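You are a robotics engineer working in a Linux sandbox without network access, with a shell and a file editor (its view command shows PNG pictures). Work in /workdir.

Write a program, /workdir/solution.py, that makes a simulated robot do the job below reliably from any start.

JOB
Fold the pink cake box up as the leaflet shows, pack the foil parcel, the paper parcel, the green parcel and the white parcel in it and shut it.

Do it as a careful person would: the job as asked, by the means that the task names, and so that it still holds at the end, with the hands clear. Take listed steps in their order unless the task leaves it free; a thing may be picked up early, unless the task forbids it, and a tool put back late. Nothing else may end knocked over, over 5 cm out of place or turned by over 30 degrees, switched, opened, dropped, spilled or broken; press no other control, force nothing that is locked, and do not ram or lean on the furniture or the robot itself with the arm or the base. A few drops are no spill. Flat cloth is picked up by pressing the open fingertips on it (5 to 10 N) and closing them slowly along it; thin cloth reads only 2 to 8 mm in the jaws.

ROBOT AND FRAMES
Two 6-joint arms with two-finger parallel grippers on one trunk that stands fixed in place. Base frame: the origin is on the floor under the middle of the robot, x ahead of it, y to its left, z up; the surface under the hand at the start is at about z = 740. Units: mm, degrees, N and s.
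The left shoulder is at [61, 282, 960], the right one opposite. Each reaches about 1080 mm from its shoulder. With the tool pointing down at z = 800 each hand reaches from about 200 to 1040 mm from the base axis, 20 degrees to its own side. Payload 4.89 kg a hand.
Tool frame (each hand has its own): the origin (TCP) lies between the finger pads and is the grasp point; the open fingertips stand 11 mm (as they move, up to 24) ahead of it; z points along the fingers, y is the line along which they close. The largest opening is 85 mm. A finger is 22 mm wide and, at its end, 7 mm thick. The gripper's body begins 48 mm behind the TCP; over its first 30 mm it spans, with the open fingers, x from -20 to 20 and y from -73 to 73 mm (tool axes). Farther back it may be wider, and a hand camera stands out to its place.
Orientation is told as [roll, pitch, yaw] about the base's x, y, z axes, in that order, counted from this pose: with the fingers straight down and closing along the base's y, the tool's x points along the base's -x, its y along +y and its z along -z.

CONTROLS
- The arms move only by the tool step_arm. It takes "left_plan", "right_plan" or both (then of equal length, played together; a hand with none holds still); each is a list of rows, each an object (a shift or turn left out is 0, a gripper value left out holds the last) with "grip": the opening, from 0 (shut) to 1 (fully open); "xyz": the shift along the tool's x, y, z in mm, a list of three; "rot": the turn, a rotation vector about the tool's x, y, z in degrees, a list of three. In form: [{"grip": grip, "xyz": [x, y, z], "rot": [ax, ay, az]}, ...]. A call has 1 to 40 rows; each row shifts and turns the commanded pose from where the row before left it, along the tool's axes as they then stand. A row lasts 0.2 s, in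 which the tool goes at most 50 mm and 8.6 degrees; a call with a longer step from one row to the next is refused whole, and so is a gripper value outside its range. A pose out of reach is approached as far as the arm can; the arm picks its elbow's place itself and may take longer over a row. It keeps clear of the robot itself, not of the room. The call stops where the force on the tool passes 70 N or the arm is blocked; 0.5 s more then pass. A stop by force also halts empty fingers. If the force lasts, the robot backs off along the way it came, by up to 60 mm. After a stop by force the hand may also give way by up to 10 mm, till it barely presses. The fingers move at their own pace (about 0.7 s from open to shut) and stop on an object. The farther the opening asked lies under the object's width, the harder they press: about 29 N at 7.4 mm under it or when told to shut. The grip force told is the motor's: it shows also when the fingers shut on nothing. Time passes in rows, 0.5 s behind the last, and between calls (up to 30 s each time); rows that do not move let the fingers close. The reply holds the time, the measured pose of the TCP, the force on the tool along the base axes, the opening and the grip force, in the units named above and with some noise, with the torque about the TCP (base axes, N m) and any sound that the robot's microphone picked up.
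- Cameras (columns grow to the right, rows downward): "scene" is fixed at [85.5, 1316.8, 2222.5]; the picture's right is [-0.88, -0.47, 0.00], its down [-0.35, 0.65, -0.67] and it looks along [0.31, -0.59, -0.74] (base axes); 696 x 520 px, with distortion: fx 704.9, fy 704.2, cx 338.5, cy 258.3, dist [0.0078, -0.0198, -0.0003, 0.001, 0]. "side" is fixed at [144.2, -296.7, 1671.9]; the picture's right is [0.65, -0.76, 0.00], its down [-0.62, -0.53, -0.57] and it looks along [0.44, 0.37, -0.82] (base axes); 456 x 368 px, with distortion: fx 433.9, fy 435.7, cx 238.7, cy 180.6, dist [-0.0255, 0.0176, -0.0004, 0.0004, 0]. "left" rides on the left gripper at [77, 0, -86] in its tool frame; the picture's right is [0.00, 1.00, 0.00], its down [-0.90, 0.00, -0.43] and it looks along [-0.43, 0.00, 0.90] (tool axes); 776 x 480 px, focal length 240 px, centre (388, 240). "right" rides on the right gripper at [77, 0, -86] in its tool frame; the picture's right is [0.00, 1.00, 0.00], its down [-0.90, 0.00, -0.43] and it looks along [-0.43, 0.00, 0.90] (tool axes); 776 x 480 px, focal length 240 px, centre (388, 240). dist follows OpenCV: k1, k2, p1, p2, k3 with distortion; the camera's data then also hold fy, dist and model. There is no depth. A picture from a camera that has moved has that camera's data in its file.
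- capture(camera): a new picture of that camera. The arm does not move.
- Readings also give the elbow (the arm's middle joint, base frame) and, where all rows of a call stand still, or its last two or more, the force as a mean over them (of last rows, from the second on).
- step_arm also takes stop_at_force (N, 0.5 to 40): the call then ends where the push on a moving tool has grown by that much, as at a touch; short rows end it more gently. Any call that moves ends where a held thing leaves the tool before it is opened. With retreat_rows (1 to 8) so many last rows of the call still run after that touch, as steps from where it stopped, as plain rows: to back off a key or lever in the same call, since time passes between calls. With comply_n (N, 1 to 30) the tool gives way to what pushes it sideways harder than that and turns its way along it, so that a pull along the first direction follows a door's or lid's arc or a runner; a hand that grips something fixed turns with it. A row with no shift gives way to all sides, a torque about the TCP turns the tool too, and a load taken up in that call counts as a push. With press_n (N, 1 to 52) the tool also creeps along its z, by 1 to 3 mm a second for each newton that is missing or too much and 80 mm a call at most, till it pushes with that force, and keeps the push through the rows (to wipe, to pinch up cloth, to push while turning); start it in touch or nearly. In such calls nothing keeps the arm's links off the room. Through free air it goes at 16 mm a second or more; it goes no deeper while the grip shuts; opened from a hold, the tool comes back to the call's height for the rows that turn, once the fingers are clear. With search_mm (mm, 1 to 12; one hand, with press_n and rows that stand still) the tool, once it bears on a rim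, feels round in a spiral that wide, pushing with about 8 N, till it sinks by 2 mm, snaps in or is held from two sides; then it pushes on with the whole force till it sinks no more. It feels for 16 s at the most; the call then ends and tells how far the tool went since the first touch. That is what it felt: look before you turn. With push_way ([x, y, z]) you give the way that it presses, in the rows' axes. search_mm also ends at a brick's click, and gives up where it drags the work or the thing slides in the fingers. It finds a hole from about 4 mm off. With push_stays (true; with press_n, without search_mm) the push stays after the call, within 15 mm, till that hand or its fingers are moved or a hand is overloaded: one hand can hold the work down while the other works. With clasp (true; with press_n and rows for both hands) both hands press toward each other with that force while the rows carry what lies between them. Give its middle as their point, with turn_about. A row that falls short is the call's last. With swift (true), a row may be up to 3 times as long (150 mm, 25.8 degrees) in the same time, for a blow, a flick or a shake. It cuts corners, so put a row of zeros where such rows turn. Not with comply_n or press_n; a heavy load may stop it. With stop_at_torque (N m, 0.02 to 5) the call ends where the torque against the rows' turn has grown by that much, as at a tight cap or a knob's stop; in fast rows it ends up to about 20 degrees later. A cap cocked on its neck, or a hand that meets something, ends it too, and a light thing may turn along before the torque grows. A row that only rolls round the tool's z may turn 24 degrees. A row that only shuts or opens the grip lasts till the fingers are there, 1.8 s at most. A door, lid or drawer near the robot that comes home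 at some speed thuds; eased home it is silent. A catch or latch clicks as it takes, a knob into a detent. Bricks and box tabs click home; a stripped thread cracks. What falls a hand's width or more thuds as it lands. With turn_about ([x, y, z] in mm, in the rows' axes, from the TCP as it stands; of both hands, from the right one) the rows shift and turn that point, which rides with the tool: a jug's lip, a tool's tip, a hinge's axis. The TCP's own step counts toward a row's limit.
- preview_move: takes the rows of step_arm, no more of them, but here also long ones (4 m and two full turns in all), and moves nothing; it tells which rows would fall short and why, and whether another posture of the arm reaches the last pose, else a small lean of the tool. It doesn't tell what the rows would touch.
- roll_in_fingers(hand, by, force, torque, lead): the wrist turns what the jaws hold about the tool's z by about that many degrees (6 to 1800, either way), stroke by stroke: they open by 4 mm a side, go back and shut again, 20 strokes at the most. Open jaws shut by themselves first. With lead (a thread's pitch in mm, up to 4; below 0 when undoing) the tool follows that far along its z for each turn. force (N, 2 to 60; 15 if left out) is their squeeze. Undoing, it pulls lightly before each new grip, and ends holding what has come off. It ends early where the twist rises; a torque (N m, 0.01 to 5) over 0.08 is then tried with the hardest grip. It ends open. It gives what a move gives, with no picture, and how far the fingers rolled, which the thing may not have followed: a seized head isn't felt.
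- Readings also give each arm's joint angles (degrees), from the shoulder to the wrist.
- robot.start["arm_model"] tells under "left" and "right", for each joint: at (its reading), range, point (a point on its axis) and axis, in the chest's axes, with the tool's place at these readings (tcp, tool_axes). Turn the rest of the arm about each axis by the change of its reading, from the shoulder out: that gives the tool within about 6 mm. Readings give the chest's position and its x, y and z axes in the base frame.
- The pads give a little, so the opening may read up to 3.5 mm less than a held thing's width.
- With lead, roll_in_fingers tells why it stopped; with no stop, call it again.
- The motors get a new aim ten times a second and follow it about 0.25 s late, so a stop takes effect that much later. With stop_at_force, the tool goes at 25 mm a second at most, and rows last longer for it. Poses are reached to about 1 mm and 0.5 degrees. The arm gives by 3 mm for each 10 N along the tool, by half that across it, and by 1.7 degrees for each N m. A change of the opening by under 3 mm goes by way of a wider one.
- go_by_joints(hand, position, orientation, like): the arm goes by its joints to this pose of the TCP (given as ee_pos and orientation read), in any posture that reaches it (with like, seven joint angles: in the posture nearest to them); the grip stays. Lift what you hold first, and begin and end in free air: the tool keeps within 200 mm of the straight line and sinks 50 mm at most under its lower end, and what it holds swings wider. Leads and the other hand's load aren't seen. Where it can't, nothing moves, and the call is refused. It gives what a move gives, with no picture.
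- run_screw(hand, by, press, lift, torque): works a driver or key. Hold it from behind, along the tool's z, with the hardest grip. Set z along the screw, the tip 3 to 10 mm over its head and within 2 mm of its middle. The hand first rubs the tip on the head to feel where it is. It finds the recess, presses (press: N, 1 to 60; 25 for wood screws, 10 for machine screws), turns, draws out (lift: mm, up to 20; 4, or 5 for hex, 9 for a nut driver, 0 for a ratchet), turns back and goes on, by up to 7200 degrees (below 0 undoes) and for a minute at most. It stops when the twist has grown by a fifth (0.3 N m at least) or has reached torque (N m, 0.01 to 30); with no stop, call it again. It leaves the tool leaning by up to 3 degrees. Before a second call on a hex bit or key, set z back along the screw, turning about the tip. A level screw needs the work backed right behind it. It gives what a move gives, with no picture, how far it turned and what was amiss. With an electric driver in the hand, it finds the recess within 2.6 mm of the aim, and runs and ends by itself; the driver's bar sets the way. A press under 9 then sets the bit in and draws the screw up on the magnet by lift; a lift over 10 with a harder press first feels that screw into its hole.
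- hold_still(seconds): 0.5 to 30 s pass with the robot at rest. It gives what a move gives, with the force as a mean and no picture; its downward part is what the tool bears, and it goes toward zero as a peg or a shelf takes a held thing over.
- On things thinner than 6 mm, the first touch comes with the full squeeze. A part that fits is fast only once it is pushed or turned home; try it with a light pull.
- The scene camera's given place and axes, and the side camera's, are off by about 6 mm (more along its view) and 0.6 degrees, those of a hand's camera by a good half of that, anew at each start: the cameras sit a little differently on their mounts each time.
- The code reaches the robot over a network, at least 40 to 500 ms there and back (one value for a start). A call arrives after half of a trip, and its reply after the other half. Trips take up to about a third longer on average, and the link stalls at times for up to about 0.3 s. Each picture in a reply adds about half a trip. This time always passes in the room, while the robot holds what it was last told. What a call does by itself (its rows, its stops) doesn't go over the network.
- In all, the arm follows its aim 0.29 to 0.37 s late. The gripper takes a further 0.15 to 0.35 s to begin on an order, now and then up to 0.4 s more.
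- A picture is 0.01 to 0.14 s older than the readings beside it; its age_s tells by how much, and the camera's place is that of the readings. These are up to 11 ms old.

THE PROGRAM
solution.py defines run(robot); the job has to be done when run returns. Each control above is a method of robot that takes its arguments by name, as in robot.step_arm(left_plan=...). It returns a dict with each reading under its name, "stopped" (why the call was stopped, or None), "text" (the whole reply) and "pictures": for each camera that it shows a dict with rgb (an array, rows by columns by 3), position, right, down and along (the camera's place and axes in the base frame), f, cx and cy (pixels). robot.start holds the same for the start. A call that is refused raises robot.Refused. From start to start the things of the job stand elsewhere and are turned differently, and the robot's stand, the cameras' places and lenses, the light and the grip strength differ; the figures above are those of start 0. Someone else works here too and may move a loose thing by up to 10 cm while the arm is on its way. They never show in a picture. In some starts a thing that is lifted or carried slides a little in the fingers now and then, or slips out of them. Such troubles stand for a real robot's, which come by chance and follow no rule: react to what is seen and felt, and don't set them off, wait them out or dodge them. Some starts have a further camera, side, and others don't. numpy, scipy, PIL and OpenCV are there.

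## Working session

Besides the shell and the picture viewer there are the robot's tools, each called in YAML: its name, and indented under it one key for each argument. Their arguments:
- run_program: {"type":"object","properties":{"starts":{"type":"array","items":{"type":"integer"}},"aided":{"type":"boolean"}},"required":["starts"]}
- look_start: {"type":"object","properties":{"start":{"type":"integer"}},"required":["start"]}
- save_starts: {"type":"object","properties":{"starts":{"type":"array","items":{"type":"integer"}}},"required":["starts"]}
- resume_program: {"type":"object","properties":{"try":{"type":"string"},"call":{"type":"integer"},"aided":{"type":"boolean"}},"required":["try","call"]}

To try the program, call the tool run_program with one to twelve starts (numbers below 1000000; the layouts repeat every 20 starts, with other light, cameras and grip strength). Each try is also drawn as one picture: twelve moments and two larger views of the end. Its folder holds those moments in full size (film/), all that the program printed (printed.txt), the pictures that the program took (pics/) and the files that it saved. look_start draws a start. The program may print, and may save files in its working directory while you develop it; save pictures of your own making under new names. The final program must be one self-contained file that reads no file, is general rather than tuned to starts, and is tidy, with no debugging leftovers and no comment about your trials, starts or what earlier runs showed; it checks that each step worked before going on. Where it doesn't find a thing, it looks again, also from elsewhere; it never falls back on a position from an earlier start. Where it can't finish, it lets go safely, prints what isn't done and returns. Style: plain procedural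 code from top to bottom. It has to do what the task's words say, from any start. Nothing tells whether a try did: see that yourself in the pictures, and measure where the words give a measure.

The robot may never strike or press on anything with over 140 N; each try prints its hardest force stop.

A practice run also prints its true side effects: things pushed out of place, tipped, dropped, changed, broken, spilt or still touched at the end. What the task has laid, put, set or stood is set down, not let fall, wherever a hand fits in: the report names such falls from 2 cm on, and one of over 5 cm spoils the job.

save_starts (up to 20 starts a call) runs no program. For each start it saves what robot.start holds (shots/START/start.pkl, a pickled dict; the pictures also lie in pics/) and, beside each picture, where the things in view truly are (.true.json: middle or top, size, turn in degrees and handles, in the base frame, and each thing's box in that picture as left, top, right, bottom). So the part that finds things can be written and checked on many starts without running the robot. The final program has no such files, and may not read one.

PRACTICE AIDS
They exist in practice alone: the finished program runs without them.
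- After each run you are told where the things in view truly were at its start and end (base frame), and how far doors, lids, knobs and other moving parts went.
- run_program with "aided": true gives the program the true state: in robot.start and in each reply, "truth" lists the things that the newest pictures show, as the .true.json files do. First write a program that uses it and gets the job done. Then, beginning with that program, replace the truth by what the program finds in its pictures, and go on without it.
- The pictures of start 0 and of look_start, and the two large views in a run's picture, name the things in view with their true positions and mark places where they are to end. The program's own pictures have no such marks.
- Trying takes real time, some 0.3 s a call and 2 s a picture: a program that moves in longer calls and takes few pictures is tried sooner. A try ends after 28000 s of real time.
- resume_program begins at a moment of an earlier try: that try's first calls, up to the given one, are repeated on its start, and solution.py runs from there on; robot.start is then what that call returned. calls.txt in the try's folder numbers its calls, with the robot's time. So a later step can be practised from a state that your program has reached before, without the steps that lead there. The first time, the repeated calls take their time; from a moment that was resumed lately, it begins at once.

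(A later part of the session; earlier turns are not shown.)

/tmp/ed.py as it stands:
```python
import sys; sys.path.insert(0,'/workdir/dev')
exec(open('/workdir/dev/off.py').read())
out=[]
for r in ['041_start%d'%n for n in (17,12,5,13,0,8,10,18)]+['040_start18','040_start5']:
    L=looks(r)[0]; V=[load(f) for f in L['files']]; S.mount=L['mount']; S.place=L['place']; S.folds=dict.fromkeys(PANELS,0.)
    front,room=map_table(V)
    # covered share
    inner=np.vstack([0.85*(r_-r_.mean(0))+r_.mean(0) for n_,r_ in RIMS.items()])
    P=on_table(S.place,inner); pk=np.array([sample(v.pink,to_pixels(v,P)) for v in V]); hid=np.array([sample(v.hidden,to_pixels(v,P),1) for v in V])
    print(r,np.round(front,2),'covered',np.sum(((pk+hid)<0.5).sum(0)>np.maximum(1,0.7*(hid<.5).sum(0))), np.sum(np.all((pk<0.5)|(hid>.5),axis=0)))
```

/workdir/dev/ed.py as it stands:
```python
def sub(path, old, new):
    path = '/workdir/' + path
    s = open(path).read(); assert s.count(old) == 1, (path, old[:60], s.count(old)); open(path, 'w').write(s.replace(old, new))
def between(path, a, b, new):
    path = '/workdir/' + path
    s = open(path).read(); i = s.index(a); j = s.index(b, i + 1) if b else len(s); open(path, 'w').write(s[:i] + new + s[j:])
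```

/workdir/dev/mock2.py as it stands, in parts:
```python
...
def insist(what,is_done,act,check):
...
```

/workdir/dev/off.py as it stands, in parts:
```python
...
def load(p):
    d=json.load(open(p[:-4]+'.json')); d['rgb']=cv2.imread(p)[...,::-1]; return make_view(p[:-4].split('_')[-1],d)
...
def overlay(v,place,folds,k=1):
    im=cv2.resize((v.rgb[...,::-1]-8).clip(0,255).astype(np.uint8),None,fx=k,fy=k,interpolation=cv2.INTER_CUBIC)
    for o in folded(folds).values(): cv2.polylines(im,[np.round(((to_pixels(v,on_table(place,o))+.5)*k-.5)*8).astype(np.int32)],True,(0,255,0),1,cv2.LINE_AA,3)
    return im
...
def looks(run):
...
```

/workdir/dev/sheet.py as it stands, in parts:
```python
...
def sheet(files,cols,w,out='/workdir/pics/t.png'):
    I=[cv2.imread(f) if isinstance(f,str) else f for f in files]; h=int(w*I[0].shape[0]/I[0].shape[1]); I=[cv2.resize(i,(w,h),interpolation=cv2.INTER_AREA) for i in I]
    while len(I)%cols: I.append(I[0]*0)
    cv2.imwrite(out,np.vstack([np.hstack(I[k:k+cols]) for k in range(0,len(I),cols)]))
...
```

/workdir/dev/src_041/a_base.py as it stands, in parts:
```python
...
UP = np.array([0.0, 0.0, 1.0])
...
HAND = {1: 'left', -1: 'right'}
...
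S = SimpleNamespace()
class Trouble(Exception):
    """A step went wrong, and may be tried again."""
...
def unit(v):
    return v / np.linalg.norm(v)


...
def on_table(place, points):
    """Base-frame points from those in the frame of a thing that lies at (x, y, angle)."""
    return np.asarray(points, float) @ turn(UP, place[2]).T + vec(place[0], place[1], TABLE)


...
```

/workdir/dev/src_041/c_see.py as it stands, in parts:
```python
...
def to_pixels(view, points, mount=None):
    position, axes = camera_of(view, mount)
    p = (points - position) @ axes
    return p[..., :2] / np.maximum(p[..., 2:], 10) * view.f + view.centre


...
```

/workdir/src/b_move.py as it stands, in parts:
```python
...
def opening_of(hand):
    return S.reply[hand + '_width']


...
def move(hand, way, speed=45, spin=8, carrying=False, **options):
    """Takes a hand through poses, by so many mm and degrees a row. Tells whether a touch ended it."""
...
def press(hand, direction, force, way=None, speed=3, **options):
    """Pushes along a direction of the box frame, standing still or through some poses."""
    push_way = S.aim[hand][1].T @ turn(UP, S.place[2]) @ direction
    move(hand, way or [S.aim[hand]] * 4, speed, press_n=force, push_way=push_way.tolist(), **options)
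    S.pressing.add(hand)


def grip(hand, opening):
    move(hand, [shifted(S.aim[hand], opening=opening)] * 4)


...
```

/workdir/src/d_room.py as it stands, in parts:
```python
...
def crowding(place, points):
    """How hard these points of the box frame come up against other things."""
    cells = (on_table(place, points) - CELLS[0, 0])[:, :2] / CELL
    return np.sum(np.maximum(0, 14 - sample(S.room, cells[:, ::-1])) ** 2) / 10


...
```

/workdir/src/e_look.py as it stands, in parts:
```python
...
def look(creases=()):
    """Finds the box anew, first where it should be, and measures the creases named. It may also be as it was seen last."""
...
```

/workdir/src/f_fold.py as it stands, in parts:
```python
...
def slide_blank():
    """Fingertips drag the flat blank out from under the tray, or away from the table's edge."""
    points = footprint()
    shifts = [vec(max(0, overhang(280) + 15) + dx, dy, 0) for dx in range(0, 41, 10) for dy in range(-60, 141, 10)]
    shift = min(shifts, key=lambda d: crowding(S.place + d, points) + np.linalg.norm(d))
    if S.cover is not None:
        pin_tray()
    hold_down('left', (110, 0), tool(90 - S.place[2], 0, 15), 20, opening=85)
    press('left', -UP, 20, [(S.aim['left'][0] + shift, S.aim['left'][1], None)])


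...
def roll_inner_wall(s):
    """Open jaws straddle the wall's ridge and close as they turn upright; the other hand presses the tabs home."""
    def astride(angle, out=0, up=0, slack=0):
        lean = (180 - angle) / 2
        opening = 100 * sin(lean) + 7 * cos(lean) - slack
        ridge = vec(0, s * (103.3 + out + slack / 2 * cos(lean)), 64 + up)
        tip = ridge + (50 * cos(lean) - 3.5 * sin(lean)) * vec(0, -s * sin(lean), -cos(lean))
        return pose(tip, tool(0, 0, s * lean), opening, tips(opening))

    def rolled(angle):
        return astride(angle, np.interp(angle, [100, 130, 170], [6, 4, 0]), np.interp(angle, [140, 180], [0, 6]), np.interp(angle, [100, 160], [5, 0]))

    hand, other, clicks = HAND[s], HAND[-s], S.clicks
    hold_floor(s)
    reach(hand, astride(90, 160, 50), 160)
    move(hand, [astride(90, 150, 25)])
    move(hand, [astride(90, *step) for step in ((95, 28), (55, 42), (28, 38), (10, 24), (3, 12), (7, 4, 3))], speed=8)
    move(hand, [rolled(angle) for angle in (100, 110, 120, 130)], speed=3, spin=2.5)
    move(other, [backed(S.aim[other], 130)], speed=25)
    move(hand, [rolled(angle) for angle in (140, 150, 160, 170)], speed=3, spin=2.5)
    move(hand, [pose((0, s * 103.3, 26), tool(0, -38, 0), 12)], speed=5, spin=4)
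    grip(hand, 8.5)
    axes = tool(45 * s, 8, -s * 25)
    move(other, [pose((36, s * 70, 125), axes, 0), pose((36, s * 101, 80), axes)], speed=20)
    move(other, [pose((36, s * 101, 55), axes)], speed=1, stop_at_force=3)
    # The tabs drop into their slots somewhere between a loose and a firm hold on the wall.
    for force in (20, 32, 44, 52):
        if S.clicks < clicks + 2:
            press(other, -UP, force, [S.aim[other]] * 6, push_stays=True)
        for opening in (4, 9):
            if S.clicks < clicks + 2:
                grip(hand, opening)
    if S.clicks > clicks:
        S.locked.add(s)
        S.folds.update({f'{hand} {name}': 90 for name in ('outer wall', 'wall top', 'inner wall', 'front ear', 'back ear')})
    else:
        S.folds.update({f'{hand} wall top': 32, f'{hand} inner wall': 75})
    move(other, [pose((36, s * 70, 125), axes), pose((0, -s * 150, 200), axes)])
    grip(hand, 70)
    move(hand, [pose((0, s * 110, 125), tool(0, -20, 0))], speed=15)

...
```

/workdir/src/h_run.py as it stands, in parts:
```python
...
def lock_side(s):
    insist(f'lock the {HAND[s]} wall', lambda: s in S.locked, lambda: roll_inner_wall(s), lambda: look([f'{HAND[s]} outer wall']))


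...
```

```bash
cd /workdir; cat src/g_pack.py; cat mk
```

```text
# ---------------------------------------------------------------- parcels

LYING, ON_EDGE = vec(90, 35, 21), vec(90, 21, 35)
CREAM = np.log([205, 195, 162])
ALIKE = {'foil': 'white', 'white': 'foil'}


def outline_contrast(view, place, size):
    """How well a block at this place stands out from what is round it, from 0 to 1."""
    corners = np.array([(u, v, z) for u in (-0.5, 0.5) for v in (-0.5, 0.5) for z in (0, 1)]) * size + UP * 3
    pixels = to_pixels(view, on_table(place, corners))
    hull = pixels[cv2.convexHull(pixels.astype(np.float32), returnPoints=False)[:, 0]]
    sides = np.roll(hull, -1, axis=0) - hull
    lengths = np.linalg.norm(sides, axis=1)
    points = (hull + sides * np.linspace(0.1, 0.9, 12)[:, None, None]).reshape(-1, 2)
    normals = np.tile(sides[:, ::-1] * (1.5, -1.5) / lengths[:, None], (12, 1))
    steps = [sample(plane, points + normals) - sample(plane, points - normals) for plane in view.shade]
    return np.average(np.tanh(np.abs(steps).max(axis=0) / 0.3) * (1 - sample(view.hidden, points, 1)), weights=np.tile(lengths, 12))


def wrapping(view, place, size):
    """Which parcel this is, if any, by how its ends differ from the cream of a label; and whether its label shows."""
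    def colours(along, across):
        patch = np.array([(u, v * size[1], size[2] + 3) for u in along for v in np.linspace(-across, across, 11)])
        return np.array([sample(plane, to_pixels(view, on_table(place, patch))) for plane in view.shade])

    label = colours(range(-20, 21), 0.2)
    cream = np.median(label[:, label[1] >= np.median(label[1])], axis=1)
    labelled = cream[1] - np.percentile(label[1], 5) > 0.14 and 0.06 < cream[1] - cream[2] < 0.3 and cream[1] > 4.4
    ends = [colours(along, 0.27) for along in (range(-39, -29), range(30, 40))]
    red, green, blue = np.median(np.hstack(ends), axis=1) - (cream if labelled else CREAM)
    crinkles = np.mean([np.ptp(np.percentile(end[1], (10, 90))) for end in ends])
    hues = np.diff(np.hstack(ends), axis=0)
    if np.ptp(np.percentile(hues, (15, 85), axis=1), axis=0).max() > 0.16 or abs(np.median(ends[0]) - np.median(ends[1])) > 0.6:
        return None, False
    if green - red > 0.15:
        return 'green', labelled
    if red - green > 0.12 and green - blue > 0.1:
        return 'paper', labelled
    if abs(red - green) < 0.12 and green - blue < 0.02 and green > -0.7:
        return 'foil' if crinkles + max(0, -green) * (labelled or 0.2) > 0.14 else 'white', labelled
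    return None, False


def find_parcels(view, middle, span):
    """The parcels that show within a span of a point, the clearest first."""
    def side_pair(edges, blur, apart, axis):
        edges = cv2.dilate(cv2.blur(edges, blur), np.ones((3, 3)))
        return np.roll(edges, int(apart / 4), axis) * np.roll(edges, -int(apart / 4), axis)

    ticks = np.arange(-span - 50, span + 50, 2.0)
    grid = np.stack(np.meshgrid(ticks, ticks, LYING[2] + 3, indexing='ij'), axis=-1)[:, :, 0]
    peaks = []
    for angle in range(0, 180, 6):
        points = on_table((*middle[:2], angle), grid)
        pixels = to_pixels(view, points).astype(np.float32)
        shown = cv2.remap(view.hidden, pixels, None, cv2.INTER_NEAREST, borderValue=1) == 0
        top = np.array([cv2.remap(plane, pixels, None, cv2.INTER_LINEAR) for plane in view.shade])
        ends, flanks = (np.tanh(np.abs(change).max(axis=0) / 0.12) * shown for change in np.gradient(top, axis=(1, 2)))
        for size in (LYING, ON_EDGE):
            fit = (side_pair(flanks, (1, 40), size[1], 1) * side_pair(ends, (int(size[1] * 0.4), 1), size[0], 0)) ** 0.25
            best = (fit > 0.5) & (fit == cv2.dilate(fit, np.ones((11, 11)))) & (np.linalg.norm(grid[..., :2], axis=2) < span)
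            peaks += [(fit[i, j] - 0.1 * (size is ON_EDGE), vec(*points[i, j, :2], angle), size) for i, j in np.argwhere(best)]

    tried, blocks = [], []
    for _, place, size in sorted(peaks, key=lambda peak: -peak[0]):
        if len(tried) < 14 and all(np.linalg.norm((place - other)[:2]) > 22 for other in tried):
            tried.append(place)
            fit = minimize(lambda at: -outline_contrast(view, at, size), place, method='Nelder-Mead',
                           options={'initial_simplex': place + 3 * np.r_[[np.zeros(3)], np.eye(3)], 'xatol': 0.2, 'fatol': 1})
            name, labelled = wrapping(view, fit.x, size)
            blocks.append(SimpleNamespace(name=name, place=fit.x, size=size, merit=-fit.fun - 0.25 * (not labelled)))
    found = []
    for block in sorted(blocks, key=lambda block: -block.merit):
        if block.name and block.merit > 0.5 and all(apart(block, other) > 26 for other in found):
            found.append(block)
    return found


def apart(parcel, other):
    return np.linalg.norm((parcel.place - other.place)[:2])


def spot_in_box(parcel):
    """Its u, v and angle."""
    return np.r_[in_frame(S.place, (*parcel.place[:2], 0))[:2], wrap(parcel.place[2] - S.place[2], 180)]


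def look_into_box():
    """Notes the box's place and the spots of the parcels in it."""
    look(['lid'])
    x, y, _ = on_table(S.place, (-10, 0, 0))
    spots = map(spot_in_box, find_parcels(view_from('right', x, y, 310, S.place[2]), S.place, 110))
    S.packed = [spot for spot in spots if abs(spot[0]) < 55 and abs(spot[1]) < 90]


def packed_between(low, high):
    return [spot for spot in S.packed if low < spot[1] < high]


def over_parcel(parcel, height, opening=None):
    return vec(*parcel.place[:2], TABLE + height + 22), tool(wrap(parcel.place[2] - 30, 180) + 30), opening


def hover_over(name, stowed):
    """Finds a parcel, other than those stowed, and holds the open hand over it till a close picture shows it lying there.

    Foil can glare so that it passes for white."""
    def find(view, middle, span):
        loose = [parcel for parcel in find_parcels(view, middle, span) if all(np.linalg.norm((spot_in_box(parcel) - spot)[:2]) > 15 for spot in stowed)]
        return [parcel for wanted in (name, ALIKE.get(name)) for parcel in loose if parcel.name == wanted]

    lookouts = [(530, -150, 0), (560, -260, 90), (400, -200, 0), (640, -120, 0)]
    lookouts.insert(0 if len(S.packed) > len(stowed) else 2, (*on_table(S.place, (0, -70, 0))[:2], 90))
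    for x, y, yaw in lookouts:
        view = view_from('right', x, y, 400, yaw)
        parcels = find(view, to_plane(view, vec(388, 165)[None], TABLE)[0], 270)
        for _ in range(3):
            if parcels:
                earlier = parcels[0]
                reach('right', over_parcel(earlier, 110, 85), 200)
                parcels = sorted(find(snap('right'), earlier.place, 120), key=lambda parcel: apart(parcel, earlier))
                if parcels and apart(parcels[0], earlier) < 15 and parcels[0].merit > 0.6:
                    return parcels[0]
    raise Trouble(f'the {name} parcel was not found')


def lower_to(lowest):
    """Tells whether the parcel in the jaws came all the way down."""
    move('right', [lowest], speed=1.5, stop_at_force=3, carrying=True)
    return tip_of('right')[2] < 20


def release(width):
    grip('right', width + 5)
    move('right', [lifted(S.aim['right'], 140)], speed=20)


def pack(name, seat, stowed):
    """Carries a parcel in over the front part of the side wall, clear of the lid's wing, and sets it down at v = seat."""
    def in_box(u, v, height):
        return pose((u, v, height), tool(), ahead=22)

    parcel = hover_over(name, stowed)
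    width = parcel.size[1]
    move('right', [over_parcel(parcel, 45, width + 16)], speed=20)
    if move('right', [over_parcel(parcel, 8)], speed=5, stop_at_force=4) and tip_of('right')[2] > 16:
        raise Trouble('the fingers came down on something')
    grip('right', width - 5)
    if abs(opening_of('right') - width) > 3:
        release(width + 11)
        raise Trouble('the parcel is not between the fingers')
    try:
        move('right', [over_parcel(parcel, 45)], speed=10, carrying=True)
        way = [over_parcel(parcel, 95), in_box(-12, -170, 95), in_box(-5, seat, 93), in_box(2, seat, 38)]
        move('right', way, speed=30, carrying=True)
        if not lower_to(in_box(4, seat, 0)):
            raise Trouble('the parcel came down on something')
    except Trouble:
        if abs(opening_of('right') - width) < 3:
            reach('right', over_parcel(parcel, 30), 110, speed=25)
            lower_to(over_parcel(parcel, 0))
            release(width)
        raise
    release(width)


def finger_into_box(u, v):
    reach('right', pose((u, v, 35), tool(), 0), 140, speed=25)
    if move('right', [pose((u, v, 6), tool())], speed=5, stop_at_force=4):
        raise Trouble('the fingers came down on something')


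def spread_pair():
    """Opening fingers push the first two parcels out to the side walls."""
    u, v, _ = np.mean(S.packed, axis=0) if len(S.packed) == 2 else (4, 0, 0)
    finger_into_box(u, v)
    move('right', [pose((u, v * (1 - opening / 85), 6), tool(), opening, tips(opening)) for opening in range(5, 86, 5)])
    move('right', [pose((u, 0, 12), tool(), 76, 14), pose((u, 0, 130), tool())], speed=20)


def nudge_third():
    """A shut finger pushes the third parcel up to the first, to make room for the last."""
    u, v, _ = packed_between(-50, 27)[0]
    finger_into_box(u, v - 35)
    move('right', [pose((u, 10, 6), tool())], speed=3, stop_at_force=8)
    move('right', [pose((u, 4, 10), tool()), pose((u, 4, 140), tool())], speed=20)
#!/usr/bin/env python3
"""mk final | mk [truth] [stop=K] [from=RUN:K]"""
import sys, glob, pickle, base64, zlib
src = ''.join(open(f).read() for f in sorted(glob.glob('/workdir/src/*.py')))
A = dict((a.split('=') + [''])[:2] for a in sys.argv[1:])
if 'final' not in A:
    resume, n = None, 0
    if 'from' in A:
        run, k = A['from'].split(':'); f = open(glob.glob(f'/workdir/runs/{run}*/states.pkl')[0], 'rb')
        while True:
            kk, n, what, state, T = pickle.load(f)
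            if kk == int(k): break
        resume = (kk, base64.b64encode(zlib.compress(pickle.dumps((state, T)))).decode()); print('resume at call', n, what)
    src += f"\n\nFROM, USE_TRUTH, STOP = {n}, {'truth' in A}, {A.get('stop')}\nRESUME = {resume!r}\n" + open('/workdir/dev/hook.py').read()
open('/workdir/solution.py', 'w').write(src)
```

```bash
cd /workdir; ls runs/043_start13/pics | sed -n 1,40p | tr '\n' ' '; cat dev/off.py | head -60; cat dev/sheet.py; cat src/c_see.py
```

```text
000_left.json 000_left.png 000_right.json 000_right.png 000_scene.json 000_scene.png 000_side.json 000_side.png 002_right.json 002_right.png 005_right.json 005_right.png 008_right.json 008_right.png 011_left.json 011_left.png 014_left.json 014_left.png 018_right.json 018_right.png 033_right.json 033_right.png 036_right.json 036_right.png 039_right.json 039_right.png 042_left.json 042_left.png 045_left.json 045_left.png 049_right.json 049_right.png 064_right.json 064_right.png 066_right.json 066_right.png 069_right.json 069_right.png 071_left.json 071_left.png import sys,glob,json,time; sys.path.insert(0,'/workdir/dev')
for f in sorted(glob.glob('/workdir/src/*.py')): exec(compile(open(f).read(),f,'exec'))
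np.set_printoptions(precision=2,suppress=True,linewidth=170)
from sheet import sheet
S.mount={'left':np.zeros(6),'right':np.zeros(6)}
def load(p):
    d=json.load(open(p[:-4]+'.json')); d['rgb']=cv2.imread(p)[...,::-1]; return make_view(p[:-4].split('_')[-1],d)
def views(run): return [load(p) for p in sorted(glob.glob(f'/workdir/runs/{run}/pics/*.png')) if '/000' not in p and ('left' in p or 'right' in p)]
def overlay(v,place,folds,k=1):
    im=cv2.resize((v.rgb[...,::-1]-8).clip(0,255).astype(np.uint8),None,fx=k,fy=k,interpolation=cv2.INTER_CUBIC)
    for o in folded(folds).values(): cv2.polylines(im,[np.round(((to_pixels(v,on_table(place,o))+.5)*k-.5)*8).astype(np.int32)],True,(0,255,0),1,cv2.LINE_AA,3)
    return im
PIV={'front wall':(-66,0),'back wall':(66,0),'left outer wall':(0,105.8),'right outer wall':(0,-105.8),'left wall top':(0,169.7),'right wall top':(0,-169.7),'tuck flap':(259.6,0),'lid':(130,0),'left inner wall':(0,174.6),'right inner wall':(0,-174.6)}
def true_flat(T):
    P=[(PIV[n],T[n]['pivot'][:2]) for n in PIV if n in T]; A,B=(np.array([complex(*p[i]) for p in P]) for i in(0,1))
    z=np.sum((B-B.mean())*np.conj(A-A.mean())); z/=abs(z); c=B.mean()-z*A.mean(); return vec(c.real,c.imag,np.degrees(np.angle(z)))
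import pickle
def looks(run):
    f=open(f'/workdir/runs/{run}/looks.pkl','rb'); L=[]
    while True:
        try: L.append(pickle.load(f))
        except EOFError: break
    caps=sorted({n for l in L for n,c in l['pics']}); files=[p for p in sorted(glob.glob(f'/workdir/runs/{run}/pics/*.png'),key=lambda p:int(p.split('/')[-1].split('_')[0])) if '/000' not in p]
    m=dict(zip(caps,files))
    for l in L: l['files']=[m[n] for n,c in l['pics']]; l['call']=l['pics'][-1][0] if l['pics'] else -1
    return L
def tfolds(l):
    f=dict(l['after'][1]); f.update({n:l['T'][n]['now'] for n in f if n in l['T'] and 'now' in l['T'][n]}); return f
import cv2,numpy as np,sys,glob
def sheet(files,cols,w,out='/workdir/pics/t.png'):
    I=[cv2.imread(f) if isinstance(f,str) else f for f in files]; h=int(w*I[0].shape[0]/I[0].shape[1]); I=[cv2.resize(i,(w,h),interpolation=cv2.INTER_AREA) for i in I]
    while len(I)%cols: I.append(I[0]*0)
    cv2.imwrite(out,np.vstack([np.hstack(I[k:k+cols]) for k in range(0,len(I),cols)]))
if __name__=='__main__': sheet(sys.argv[3:],int(sys.argv[1]),int(sys.argv[2]))


# ---------------------------------------------------------------- pictures

# Half of the open gripper as its own camera sees it: pixels from the middle column, and rows.
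OPEN_GRIPPER = [(0, 392), (85, 392), (76, 330), (76, 272), (108, 272), (166, 330), (258, 350), (380, 480)]


def make_view(hand, picture):
    """A hand camera's picture, with the maps that the fits below work on."""
    rgb = cv2.GaussianBlur(picture['rgb'].astype(np.float32), (0, 0), 0.7) + 8
    red, green, blue = rgb.transpose(2, 0, 1)
    tint = (red - green) / (red + green) - 0.7 * np.maximum((green - blue) / (green + blue), -0.03)
    pink = cv2.morphologyEx((tint > 0.095).astype(np.uint8), cv2.MORPH_CLOSE, np.ones((3, 3), np.uint8))
    hidden = np.ones_like(pink)
    hidden[3:-3, 3:-3] = 0
    cv2.fillPoly(hidden, [np.array([(picture['cx'] + s * dx, y) for s in (-1, 1) for dx, y in OPEN_GRIPPER[::s]], np.int32)], 1)
    depth = cv2.distanceTransform(1 - pink, cv2.DIST_L2, 5) - cv2.distanceTransform(pink, cv2.DIST_L2, 5) + pink - 0.5
    return SimpleNamespace(
        hand=hand, rgb=rgb, shade=np.log(rgb).transpose(2, 0, 1).copy(), pink=pink, hidden=hidden, depth=cv2.GaussianBlur(depth, (0, 0), 0.8),
        votes=(2.0 * pink - 1).astype(np.float32) * (1 - hidden),
        position=vec(*picture['position']), axes=np.array([picture[k] for k in ('right', 'down', 'along')], float).T,
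        f=picture['f'], centre=vec(picture['cx'], picture['cy']))


def camera_of(view, mount=None):
    """The camera's place and axes, with the error of its mount taken out."""
    mount = S.mount[view.hand] if mount is None else mount
    return view.position + view.axes @ mount[:3], view.axes @ Rotation.from_rotvec(mount[3:], degrees=True).as_matrix()


def to_pixels(view, points, mount=None):
    position, axes = camera_of(view, mount)
    p = (points - position) @ axes
    return p[..., :2] / np.maximum(p[..., 2:], 10) * view.f + view.centre


def to_plane(view, pixels, z):
    position, axes = camera_of(view)
    rays = np.c_[(pixels - view.centre) / view.f, np.ones(len(pixels))] @ axes.T
    return position + rays * ((z - position[2]) / np.minimum(rays[:, 2], -0.05))[:, None]


def sample(image, pixels, outside=0.0):
    return map_coordinates(image, pixels.T[::-1], order=1, cval=outside, output=float)


def draw_box(view, place, folds):
    mask = np.zeros(view.pink.shape, np.uint8)
    for outline in folded(folds).values():
        cv2.fillPoly(mask, [np.round(to_pixels(view, on_table(place, outline)) * 8).astype(np.int32)], 1, shift=3)
    return mask


def pink_covered(views, place, folds):
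    """Pink pixels less others under the box, as it would show."""
    return sum(cv2.sumElems(view.votes * draw_box(view, place, folds))[0] for view in views)


def skyline(view, place, folds):
    """For each panel, the points of its rim that lie on the box's visible outline."""
    inner = cv2.erode(draw_box(view, place, folds), np.ones((5, 5), np.uint8))
    points = {}
    for name, rim in folded(folds, RIMS).items():
        pixels = to_pixels(view, on_table(place, rim))
        points[name] = RIMS[name][(sample(inner, pixels) < 0.2) & (sample(view.hidden, pixels, 1) < 0.1)]
    return points


def fit_outline(views, place, folds, loose=(), mounts=()):
    """Draws the box's outline onto the pictures. The creases and camera mounts named may give too.

    Returns the place, the folds, the mounts and the share of the outline that was found."""
    def unpack(x):
        bent = dict(folds, **dict(zip(loose, x[3:])))
        moved = dict(S.mount, **dict(zip(mounts, x[3 + len(loose):].reshape(-1, 6))))
        return x[:3], bent, moved

    def misses(x):
        at, bent, moved = unpack(x)
        gaps = []
        for view, points in zip(views, skylines):
            rim = on_table(at, np.vstack(list(folded(bent, points).values())))
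            gaps.append(sample(view.depth, to_pixels(view, rim, moved[view.hand]), 30))
        return np.concatenate(gaps)

    def cost(x):
        gaps = misses(x)
        return np.r_[np.sign(gaps) * reach * np.sqrt(np.log1p((gaps / reach) ** 2)), (x - first) / spread]

    first = x = np.concatenate([place, [folds.get(name, 0) for name in loose]] + [S.mount[hand] for hand in mounts])
    spread = np.array([50, 50, 20] + [4] * len(loose) + [1.5, 1.5, 1.5, 0.15, 0.15, 0.15] * len(mounts))
    for reach in (6, 2.5, 1):
        skylines = [skyline(view, *unpack(x)[:2]) for view in views]
        x = x + least_squares(lambda d: cost(x + d), np.zeros(len(x)), diff_step=None, max_nfev=15).x
    gaps = misses(x)
    return (*unpack(x), np.sum(abs(gaps) < 2) / max(len(gaps), 60))


def search_box(view, folds):
    """The best place for the box over the greatest pink patch on the table, or None."""
    count, blobs, stats, middles = cv2.connectedComponentsWithStats(cv2.morphologyEx(view.pink, cv2.MORPH_OPEN, np.ones((7, 7), np.uint8)))
    best = (0, None)
    for blob in np.argsort(-stats[1:, cv2.CC_STAT_AREA])[:2] + 1:
        middle = to_plane(view, np.argwhere(blobs == blob)[::7, ::-1], TABLE).mean(axis=0)
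        for angle in range(-180, 180, 10):
            place = vec(*middle[:2], angle)
            for _ in range(2):
                shown = np.argwhere(draw_box(view, place, folds)[::3, ::3] > view.hidden[::3, ::3]) * 3
                if len(shown):
                    place[:2] += (middle - to_plane(view, shown[:, ::-1], TABLE).mean(axis=0))[:2]
            best = max(best, (pink_covered([view], place, folds), place), key=lambda found: found[0])
    return best[1]
```

```bash
cd /workdir; cat > /tmp/a.py <<'E'
exec(open('/workdir/dev/off.py').read())
L=[l for l in looks('043_start13') if l['name']=='survey']
ims=[]
for l in (L[0],L[-1]):
    S.mount=l['mount']; 
    for p in (l['files'][1],l['files'][3]):
        v=load(p); im=overlay(v,l['after'][0],l['after'][1],2); c=to_pixels(v,on_table(l['after'][0],np.array([[230.,-90,0]])))[0]*2
        x,y=int(np.clip(c[0]-300,0,1552-600)),int(np.clip(c[1]-250,0,960-500)); ims.append(im[y:y+500,x:x+600])
sheet(ims,2,600)
E
python3 /tmp/a.py
```

```text
(no output)
```

View /workdir/pics/t.png

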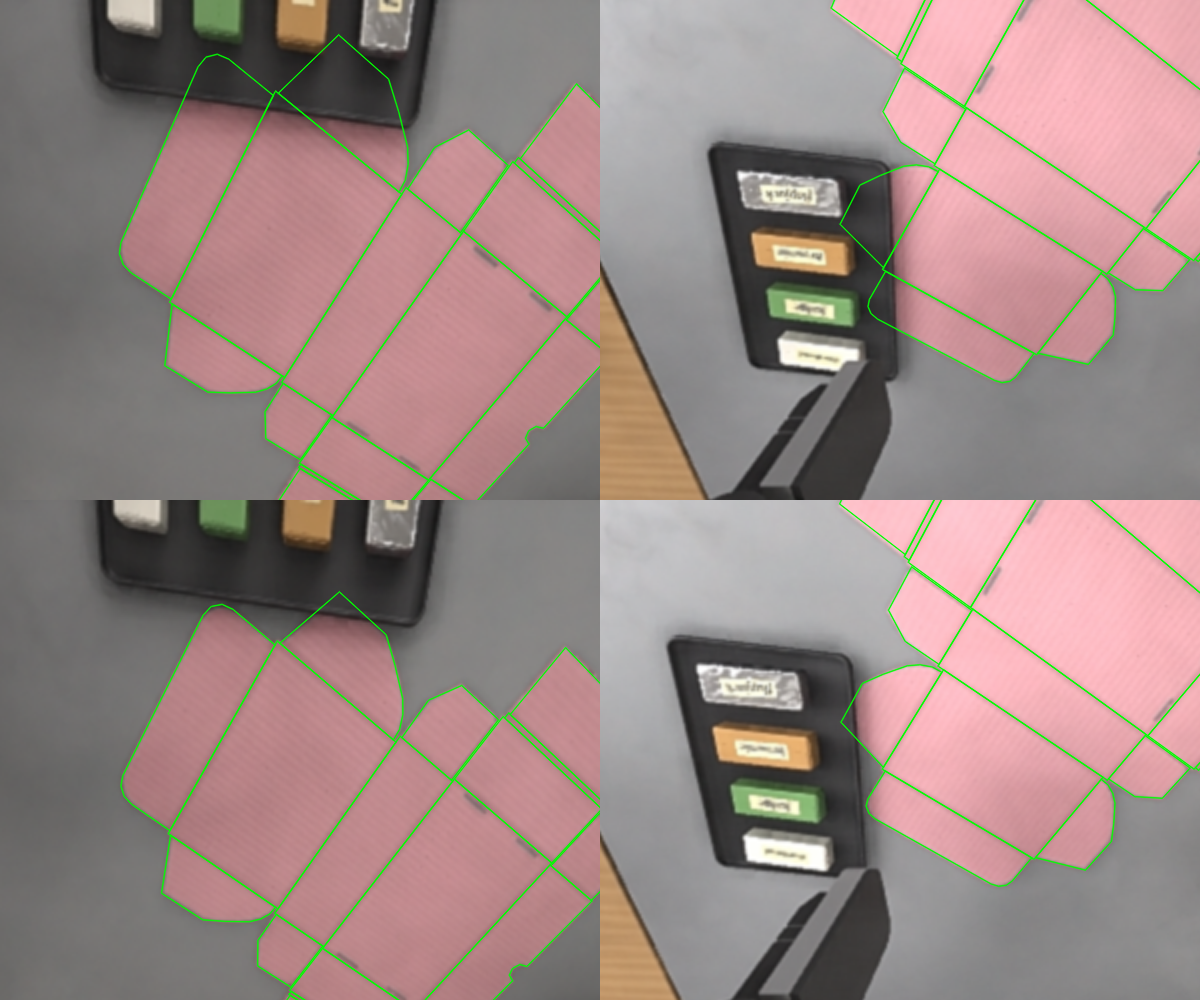

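```bash
cd /workdir; cp -r src dev/src_043; cat > /tmp/e.py <<'E'
exec(open('/workdir/dev/ed.py').read())
sub('src/f_fold.py','''for dy in range(-60, 141, 10)]
    shift = min(shifts, key=lambda d: crowding(S.place + d, points) + np.linalg.norm(d))
''','''for dy in range(-55, 146, 10)]
    shift = min(shifts, key=lambda d: crowding(S.place + d, points) + np.linalg.norm(d))
    # The fingers slip on the card, the more so with the tray on it.
    shift = 1.35 * shift + unit(shift) * (10 if S.cover is None else 70)
''')
sub('src/f_fold.py','''        return astride(angle, np.interp(angle, [100, 130, 170], [6, 4, 0]), np.interp(angle, [140, 180], [0, 6]), np.interp(angle, [100, 160], [5, 0]))

    hand, other, clicks = HAND[s], HAND[-s], S.clicks
''','''        out, slack = np.interp(angle, [100, 130, 170], [6, 4, 0]), np.interp(angle, [100, 160], [5, 0])
        return astride(angle, play * out, np.interp(angle, [90, 140, 180], [12 * (1 - play), 0, 6]), play * slack)

    hand, other, clicks = HAND[s], HAND[-s], S.clicks
    # An inner wall that has been rolled before no longer draws the outer one upright; the outer finger then has to.
    play = 0.2 if S.folds[f'{hand} wall top'] > 20 else 1
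''')
sub('src/f_fold.py','''(10, 24), (3, 12), (7, 4, 3))], speed=8)''','''(10, 24), (3, 12))], speed=8)
    move(hand, [astride(90, 7 * play, 14 - 10 * play, 3 * play)], speed=8)''')
sub('src/f_fold.py','''    grip(hand, 8.5)
''','''    grip(hand, 8.5)
    if opening_of(hand) > 16:
        S.folds.update({f'{hand} wall top': 32, f'{hand} inner wall': 75})
        raise Trouble('the inner wall did not come down')
''')
between('src/f_fold.py','''    for force in (20, 32, 44, 52):''','''    if S.clicks > clicks:''','''    for force, openings in ((20, (4, 9)), (32, (4, 9, 0, 7.5)), (12, (4,)), (45, (7.5, 0, 9)), (12, (0,)), (52, (8, 0, 7))):
        if S.clicks < clicks + 2:
            press(other, -UP, force, [S.aim[other]] * 6, push_stays=True)
        for opening in openings:
            if S.clicks < clicks + 2:
                grip(hand, opening)
''')
E
python3 /tmp/e.py; sed -n '/^def roll_inner_wall/,/^def pinch_side/p' src/f_fold.py; cat dev/ed.py
```

```text
def roll_inner_wall(s):
    """Open jaws straddle the wall's ridge and close as they turn upright; the other hand presses the tabs home."""
    def astride(angle, out=0, up=0, slack=0):
        lean = (180 - angle) / 2
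        opening = 100 * sin(lean) + 7 * cos(lean) - slack
        ridge = vec(0, s * (103.3 + out + slack / 2 * cos(lean)), 64 + up)
        tip = ridge + (50 * cos(lean) - 3.5 * sin(lean)) * vec(0, -s * sin(lean), -cos(lean))
        return pose(tip, tool(0, 0, s * lean), opening, tips(opening))

    def rolled(angle):
        out, slack = np.interp(angle, [100, 130, 170], [6, 4, 0]), np.interp(angle, [100, 160], [5, 0])
        return astride(angle, play * out, np.interp(angle, [90, 140, 180], [12 * (1 - play), 0, 6]), play * slack)

    hand, other, clicks = HAND[s], HAND[-s], S.clicks
    # An inner wall that has been rolled before no longer draws the outer one upright; the outer finger then has to.
    play = 0.2 if S.folds[f'{hand} wall top'] > 20 else 1
    hold_floor(s)
    reach(hand, astride(90, 160, 50), 160)
    move(hand, [astride(90, 150, 25)])
    move(hand, [astride(90, *step) for step in ((95, 28), (55, 42), (28, 38), (10, 24), (3, 12))], speed=8)
    move(hand, [astride(90, 7 * play, 14 - 10 * play, 3 * play)], speed=8)
    move(hand, [rolled(angle) for angle in (100, 110, 120, 130)], speed=3, spin=2.5)
    move(other, [backed(S.aim[other], 130)], speed=25)
    move(hand, [rolled(angle) for angle in (140, 150, 160, 170)], speed=3, spin=2.5)
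    move(hand, [pose((0, s * 103.3, 26), tool(0, -38, 0), 12)], speed=5, spin=4)
    grip(hand, 8.5)
    if opening_of(hand) > 16:
        S.folds.update({f'{hand} wall top': 32, f'{hand} inner wall': 75})
        raise Trouble('the inner wall did not come down')
    axes = tool(45 * s, 8, -s * 25)
    move(other, [pose((36, s * 70, 125), axes, 0), pose((36, s * 101, 80), axes)], speed=20)
    move(other, [pose((36, s * 101, 55), axes)], speed=1, stop_at_force=3)
    # The tabs drop into their slots somewhere between a loose and a firm hold on the wall.
    for force, openings in ((20, (4, 9)), (32, (4, 9, 0, 7.5)), (12, (4,)), (45, (7.5, 0, 9)), (12, (0,)), (52, (8, 0, 7))):
        if S.clicks < clicks + 2:
            press(other, -UP, force, [S.aim[other]] * 6, push_stays=True)
        for opening in openings:
            if S.clicks < clicks + 2:
                grip(hand, opening)
    if S.clicks > clicks:
        S.locked.add(s)
        S.folds.update({f'{hand} {name}': 90 for name in ('outer wall', 'wall top', 'inner wall', 'front ear', 'back ear')})
    else:
        S.folds.update({f'{hand} wall top': 32, f'{hand} inner wall': 75})
    move(other, [pose((36, s * 70, 125), axes), pose((0, -s * 150, 200), axes)])
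    grip(hand, 70)
    move(hand, [pose((0, s * 110, 125), tool(0, -20, 0))], speed=15)


def pinch_side_wall(s, lean=-20, spot=(-15, 42)):
def sub(path, old, new):
    path = '/workdir/' + path
    s = open(path).read(); assert s.count(old) == 1, (path, old[:60], s.count(old)); open(path, 'w').write(s.replace(old, new))
def between(path, a, b, new):
    path = '/workdir/' + path
    s = open(path).read(); i = s.index(a); j = s.index(b, i + 1) if b else len(s); open(path, 'w').write(s[:i] + new + s[j:])
```

```bash
cd /workdir; cat > /tmp/e.py <<'E'
exec(open('/workdir/dev/ed.py').read())
sub('src/f_fold.py','''(10, 24), (3, 12))], speed=8)
    move(hand, [astride(90, 7 * play, 14 - 10 * play, 3 * play)], speed=8)''','''(10, 24), (3, 12), (7 * play, 14 - 10 * play, 3 * play))], speed=8)''')
sub('src/f_fold.py','''    if S.clicks > clicks:
''','''    if S.clicks > clicks or S.folds[f'{hand} outer wall'] > 80:
''')
sub('src/h_run.py','''    insist(f'lock the {HAND[s]} wall', lambda: s in S.locked, lambda: roll_inner_wall(s), lambda: look([f'{HAND[s]} outer wall']))''',
'''    wall = f'{HAND[s]} outer wall'
    insist(f'lock the {HAND[s]} wall', lambda: s in S.locked and S.folds[wall] > 75, lambda: roll_inner_wall(s), lambda: look([wall]))''')
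E
python3 /tmp/e.py; ./mk; (timeout 500 python3 dev/mock2.py 13 2>&1 | tail -12 | cut -c1-200)
```

```text
layout 13
   slide [ 59. 167.   0.]
   lift the front wall | pry 16 {'gap': (-3, 'upper', 'w1')}
   lift the front wall | lift_front_wall 78 {'gap': (0, 'upper', 'w1')}
   route [465. 285. -34.] -> [470. 220. -25.] mid [447. 238. -30.] crowd [147.  12.   0.   0.   0.   0.   2.]
   route [469. 221. -25.] -> [510. 280.   0.] mid [488. 251. -12.] crowd [0. 0. 0. 0. 0. 0. 0.]
   route [510. 280.   0.] -> [520. 200.   0.] mid [515. 240.   0.] crowd [0. 0. 0. 0. 0. 0. 0.]
   route [520. 200.   0.] -> [465. 162.  10.] mid [492. 181.   5.] crowd [0. 0. 0. 0. 0. 0. 0.]
The box is folded, packed and shut.
```

run_program:
  starts: [21,23,24,25,26,27,31,35,36,39,33,10]
  aided: true

```text
start 21: the program ran to its end; ended at 1547 s after 492 calls; force stops 0; side effects: none; picture: runs/044_start21/film.png
truly, at the start (base frame, mm): pink cake box middle [466.0, 247.0, 741.0], turned -35.0 degrees; foil parcel middle [748.0, -115.0, 754.0], turned 95.0 degrees; pink cake box inside top [468.0, 251.0, 742.0], turned -35.0 degrees; paper parcel middle [687.0, -122.0, 754.0], turned 94.0 degrees; green parcel middle [625.0, -129.0, 754.0], turned 93.0 degrees; white parcel middle [564.0, -136.0, 754.0], turned 92.0 degrees; serving tray middle [656.0, -125.0, 745.0], turned 94.0 degrees; pink cake box right outer wall middle [579.0, 167.0, 741.0], turned to 0.0 degrees (shut 90.0, open 0.0); pink cake box right wall top middle [606.0, 147.0, 741.0], turned to 0.0 degrees (shut 90.0, open 0.0); pink cake box right front ear middle [518.0, 91.0, 741.0], turned to -0.0 degrees (shut 90.0, open 0.0); pink cake box right back ear middle [631.0, 249.0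, 741.0], turned to 0.0 degrees (shut 90.0, open 0.0); pink cake box front wall middle [409.0, 168.0, 741.0], turned to 0.0 degrees (shut 90.0, open 0.0); pink cake box back wall middle [523.0, 327.0, 741.0], turned to -0.0 degrees (shut 90.0, open 0.0); pink cake box right inner wall middle [634.0, 128.0, 741.0], turned to 0.0 degrees (shut 90.0, open 0.0); pink cake box right lid wing middle [680.0, 337.0, 741.0], turned to 0.0 degrees (shut 90.0, open 0.0); pink cake box left outer wall middle [354.0, 327.0, 741.0], turned to 0.0 degrees (shut 90.0, open 0.0)
truly, at the end (base frame, mm): pink cake box middle [453.0, 149.0, 741.0], turned -78.0 degrees; foil parcel middle [463.0, 128.0, 752.0], turned 13.0 degrees; pink cake box inside top [456.0, 150.0, 742.0], turned -78.0 degrees; paper parcel middle [475.0, 74.0, 752.0], turned 12.0 degrees; green parcel middle [450.0, 186.0, 752.0], turned 13.0 degrees; white parcel middle [441.0, 219.0, 752.0], turned 14.0 degrees; pink cake box right wall top middle [475.0, 48.0, 805.0], turned to 81.4 degrees (shut 90.0, open 0.0); pink cake box right front ear middle [436.0, 39.0, 774.0], turned to 89.6 degrees (shut 90.0, open 0.0); pink cake box right lid wing middle [472.0, 53.0, 778.0], turned to 89.4 degrees (shut 90.0, open 0.0); pink cake box right outer wall middle [475.0, 45.0, 773.0], turned to 89.6 degrees (shut 90.0, open 0.0); pink cake box right inner wall middle [474.0, 50.0, 774.0], turned to 97.9 degrees (shut 90.0, open 0.0); pink cake box right back ear middle [509.0, 55.0, 771.0], turned to 89.6 degrees (shut 90.0, open 0.0); serving tray middle [656.0, -125.0, 745.0], turned 94.0 degrees; pink cake box lid middle [452.0, 149.0, 803.0], turned to 90.6 degrees (shut 90.0, open 0.0)
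truly, parts that move: pink cake box right outer wall turns from 90 (shut) to 0 (open) degrees: 0 at the start, -0.9 to 90.4 on the way, 89.6 at the end; pink cake box right wall top turns from 90 (shut) to 0 (open) degrees: 0 at the start, -0.6 to 87.8 on the way, 81.4 at the end; pink cake box right front ear turns from 90 (shut) to 0 (open) degrees: -0 at the start, -19 to 139.9 on the way, 89.6 at the end; pink cake box right back ear turns from 90 (shut) to 0 (open) degrees: 0 at the start, -49.4 to 140.7 on the way, 89.6 at the end; pink cake box front wall turns from 90 (shut) to 0 (open) degrees: 0 at the start, 0 to 148.8 on the way, 84.7 at the end; pink cake box back wall turns from 90 (shut) to 0 (open) degrees: -0 at the start, -0.1 to 155.2 on the way, 91.2 at the end; pink cake box right inner wall turns from 90 (shut) to 0 (open) degrees: 0 at the start, 0 to 125.1 on the way, 97.9 at the end; pink cake box right lid wing turns from 90 (shut) to 0 (open) degrees: 0 at the start, 0 to 150.1 on the way, 89.4 at the end
While trying to raise the right wall: the finger lost the edge
While trying to pack the white parcel: the white parcel was not found
The box is folded, packed and shut.

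start 23: the program ran to its end; ended at 1193 s after 375 calls; force stops 0; side effects: none; picture: runs/044_start23/film.png
truly, at the start (base frame, mm): pink cake box middle [491.0, 273.0, 741.0], turned -84.0 degrees; foil parcel middle [670.0, -20.0, 754.0], turned 171.0 degrees; pink cake box inside top [495.0, 274.0, 742.0], turned -84.0 degrees; paper parcel middle [662.0, -82.0, 754.0], turned 170.0 degrees; green parcel middle [655.0, -143.0, 754.0], turned 169.0 degrees; white parcel middle [648.0, -205.0, 754.0], turned 168.0 degrees; pink cake box left back ear middle [572.0, 416.0, 741.0], turned to 0.0 degrees (shut 90.0, open 0.0); pink cake box back wall middle [588.0, 284.0, 741.0], turned to -0.0 degrees (shut 90.0, open 0.0); pink cake box left lid wing middle [673.0, 416.0, 741.0], turned to 0.0 degrees (shut 90.0, open 0.0); pink cake box lid middle [684.0, 295.0, 741.0], turned to 0.0 degrees (shut 90.0, open 0.0); pink cake box left outer wall middle [475.0, 411.0, 741.0], turned to 0.0 degrees (shut 90.0, open 0.0); serving tray middle [658.0, -112.0, 745.0], turned 170.0 degrees; pink cake box left wall top middle [472.0, 445.0, 741.0], turned to 0.0 degrees (shut 90.0, open 0.0); pink cake box left inner wall middle [468.0, 478.0, 741.0], turned to 0.0 degrees (shut 90.0, open 0.0); pink cake box tuck flap middle [778.0, 305.0, 741.0], turned to -0.0 degrees (shut 90.0, open 0.0); pink cake box left front ear middle [380.0, 395.0, 741.0], turned to -0.0 degrees (shut 90.0, open 0.0)
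truly, at the end (base frame, mm): pink cake box middle [510.0, -32.0, 796.0], turned -90.0 degrees; foil parcel middle [531.0, 4.0, 786.0], turned 180.0 degrees; paper parcel middle [663.0, -82.0, 754.0], turned 170.0 degrees; green parcel middle [656.0, -140.0, 754.0], turned 170.0 degrees; white parcel middle [647.0, -204.0, 754.0], turned 169.0 degrees; pink cake box right front ear middle [517.0, -136.0, 847.0], turned to 89.5 degrees (shut 90.0, open 0.0); pink cake box front wall middle [500.0, -32.0, 871.0], turned to 84.8 degrees (shut 90.0, open 0.0); pink cake box right wall top middle [564.0, -136.0, 831.0], turned to 83.9 degrees (shut 90.0, open 0.0); pink cake box right outer wall middle [537.0, -139.0, 813.0], turned to 89.6 degrees (shut 90.0, open 0.0); pink cake box right inner wall middle [538.0, -133.0, 814.0], turned to 95.4 degrees (shut 90.0, open 0.0); pink cake box right back ear middle [559.0, -136.0, 781.0], turned to 89.5 degrees (shut 90.0, open 0.0); pink cake box left front ear middle [518.0, 71.0, 847.0], turned to 89.5 degrees (shut 90.0, open 0.0); pink cake box left wall top middle [565.0, 71.0, 831.0], turned to 86.8 degrees (shut 90.0, open 0.0); pink cake box left inner wall middle [539.0, 68.0, 814.0], turned to 92.5 degrees (shut 90.0, open 0.0); pink cake box left outer wall middle [538.0, 74.0, 813.0], turned to 89.6 degrees (shut 90.0, open 0.0); pink cake box back wall middle [574.0, -33.0, 755.0], turned to 85.1 degrees (shut 90.0, open 0.0)
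truly, parts that move: pink cake box left back ear turns from 90 (shut) to 0 (open) degrees: 0 at the start, -28.4 to 140.5 on the way, 89.5 at the end; pink cake box back wall turns from 90 (shut) to 0 (open) degrees: -0 at the start, -0.1 to 156 on the way, 85.1 at the end; pink cake box left lid wing turns from 90 (shut) to 0 (open) degrees: 0 at the start, 0 to 146.1 on the way, 86.6 at the end; pink cake box lid turns from 90 (shut) to 0 (open) degrees: 0 at the start, -54.1 to 1.2 on the way, -28.5 at the end; pink cake box left outer wall turns from 90 (shut) to 0 (open) degrees: 0 at the start, -0.1 to 90.4 on the way, 89.6 at the end; pink cake box left wall top turns from 90 (shut) to 0 (open) degrees: 0 at the start, -0.5 to 90.9 on the way, 86.8 at the end; pink cake box left inner wall turns from 90 (shut) to 0 (open) degrees: 0 at the start, 0 to 129.8 on the way, 92.5 at the end; pink cake box tuck flap turns from 90 (shut) to 0 (open) degrees: -0 at the start, -10.8 to 114.7 on the way, 56.7 at the end
While trying to pack the foil parcel: the parcel came down on something
Not done, nor what follows it: the box was not found again

start 24: the program ran to its end; ended at 1439 s after 488 calls; force stops 0; side effects: none; picture: runs/044_start24/film.png
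truly, at the start (base frame, mm): pink cake box middle [575.0, 193.0, 741.0], turned -113.0 degrees; foil parcel middle [546.0, -113.0, 754.0], turned -142.0 degrees; pink cake box inside top [579.0, 191.0, 742.0], turned -113.0 degrees; paper parcel middle [586.0, -160.0, 754.0], turned -143.0 degrees; green parcel middle [625.0, -208.0, 754.0], turned -144.0 degrees; white parcel middle [665.0, -255.0, 754.0], turned -145.0 degrees; blue dish cloth middle [690.0, -498.0, 759.0], its own corners [[785.0, -559.0, 743.0], [738.0, -467.0, 742.0], [653.0, -407.0, 741.0], [648.0, -608.0, 742.0]], 26% lying open; pink cake box back wall middle [665.0, 154.0, 741.0], turned to -0.0 degrees (shut 90.0, open 0.0); pink cake box left back ear middle [717.0, 277.0, 741.0], turned to 0.0 degrees (shut 90.0, open 0.0); pink cake box left outer wall middle [630.0, 320.0, 741.0], turned to 0.0 degrees (shut 90.0, open 0.0); pink cake box lid middle [754.0, 115.0, 741.0], turned to 0.0 degrees (shut 90.0, open 0.0); pink cake box front wall middle [486.0, 232.0, 741.0], turned to 0.0 degrees (shut 90.0, open 0.0); pink cake box left wall top middle [644.0, 351.0, 741.0], turned to 0.0 degrees (shut 90.0, open 0.0); pink cake box right back ear middle [611.0, 32.0, 741.0], turned to 0.0 degrees (shut 90.0, open 0.0); pink cake box right outer wall middle [521.0, 66.0, 741.0], turned to 0.0 degrees (shut 90.0, open 0.0); serving tray middle [605.0, -184.0, 745.0], turned -143.0 degrees
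truly, at the end (base frame, mm): pink cake box middle [655.0, 45.0, 741.0], turned -123.0 degrees; foil parcel middle [697.0, 102.0, 752.0], turned 148.0 degrees; pink cake box inside top [659.0, 43.0, 742.0], turned -123.0 degrees; paper parcel middle [617.0, -24.0, 752.0], turned 147.0 degrees; green parcel middle [629.0, -228.0, 754.0], turned -146.0 degrees; white parcel middle [667.0, -256.0, 754.0], turned -145.0 degrees; pink cake box right lid wing middle [675.0, -98.0, 872.0], turned to 59.9 degrees (shut 90.0, open 0.0); pink cake box right wall top middle [599.0, -42.0, 805.0], turned to 82.9 degrees (shut 90.0, open 0.0); pink cake box right front ear middle [566.0, -21.0, 774.0], turned to 89.5 degrees (shut 90.0, open 0.0); pink cake box right outer wall middle [598.0, -44.0, 773.0], turned to 89.6 degrees (shut 90.0, open 0.0); pink cake box right inner wall middle [601.0, -40.0, 774.0], turned to 96.4 degrees (shut 90.0, open 0.0); pink cake box right back ear middle [632.0, -64.0, 774.0], turned to 89.5 degrees (shut 90.0, open 0.0); serving tray middle [609.0, -204.0, 745.0], turned -145.0 degrees; pink cake box tuck flap middle [770.0, -29.0, 938.0], turned to 55.0 degrees (shut 90.0, open 0.0); pink cake box lid middle [747.0, -14.0, 858.0], turned to -29.6 degrees (shut 90.0, open 0.0); pink cake box front wall middle [597.0, 82.0, 773.0], turned to 84.8 degrees (shut 90.0, open 0.0)
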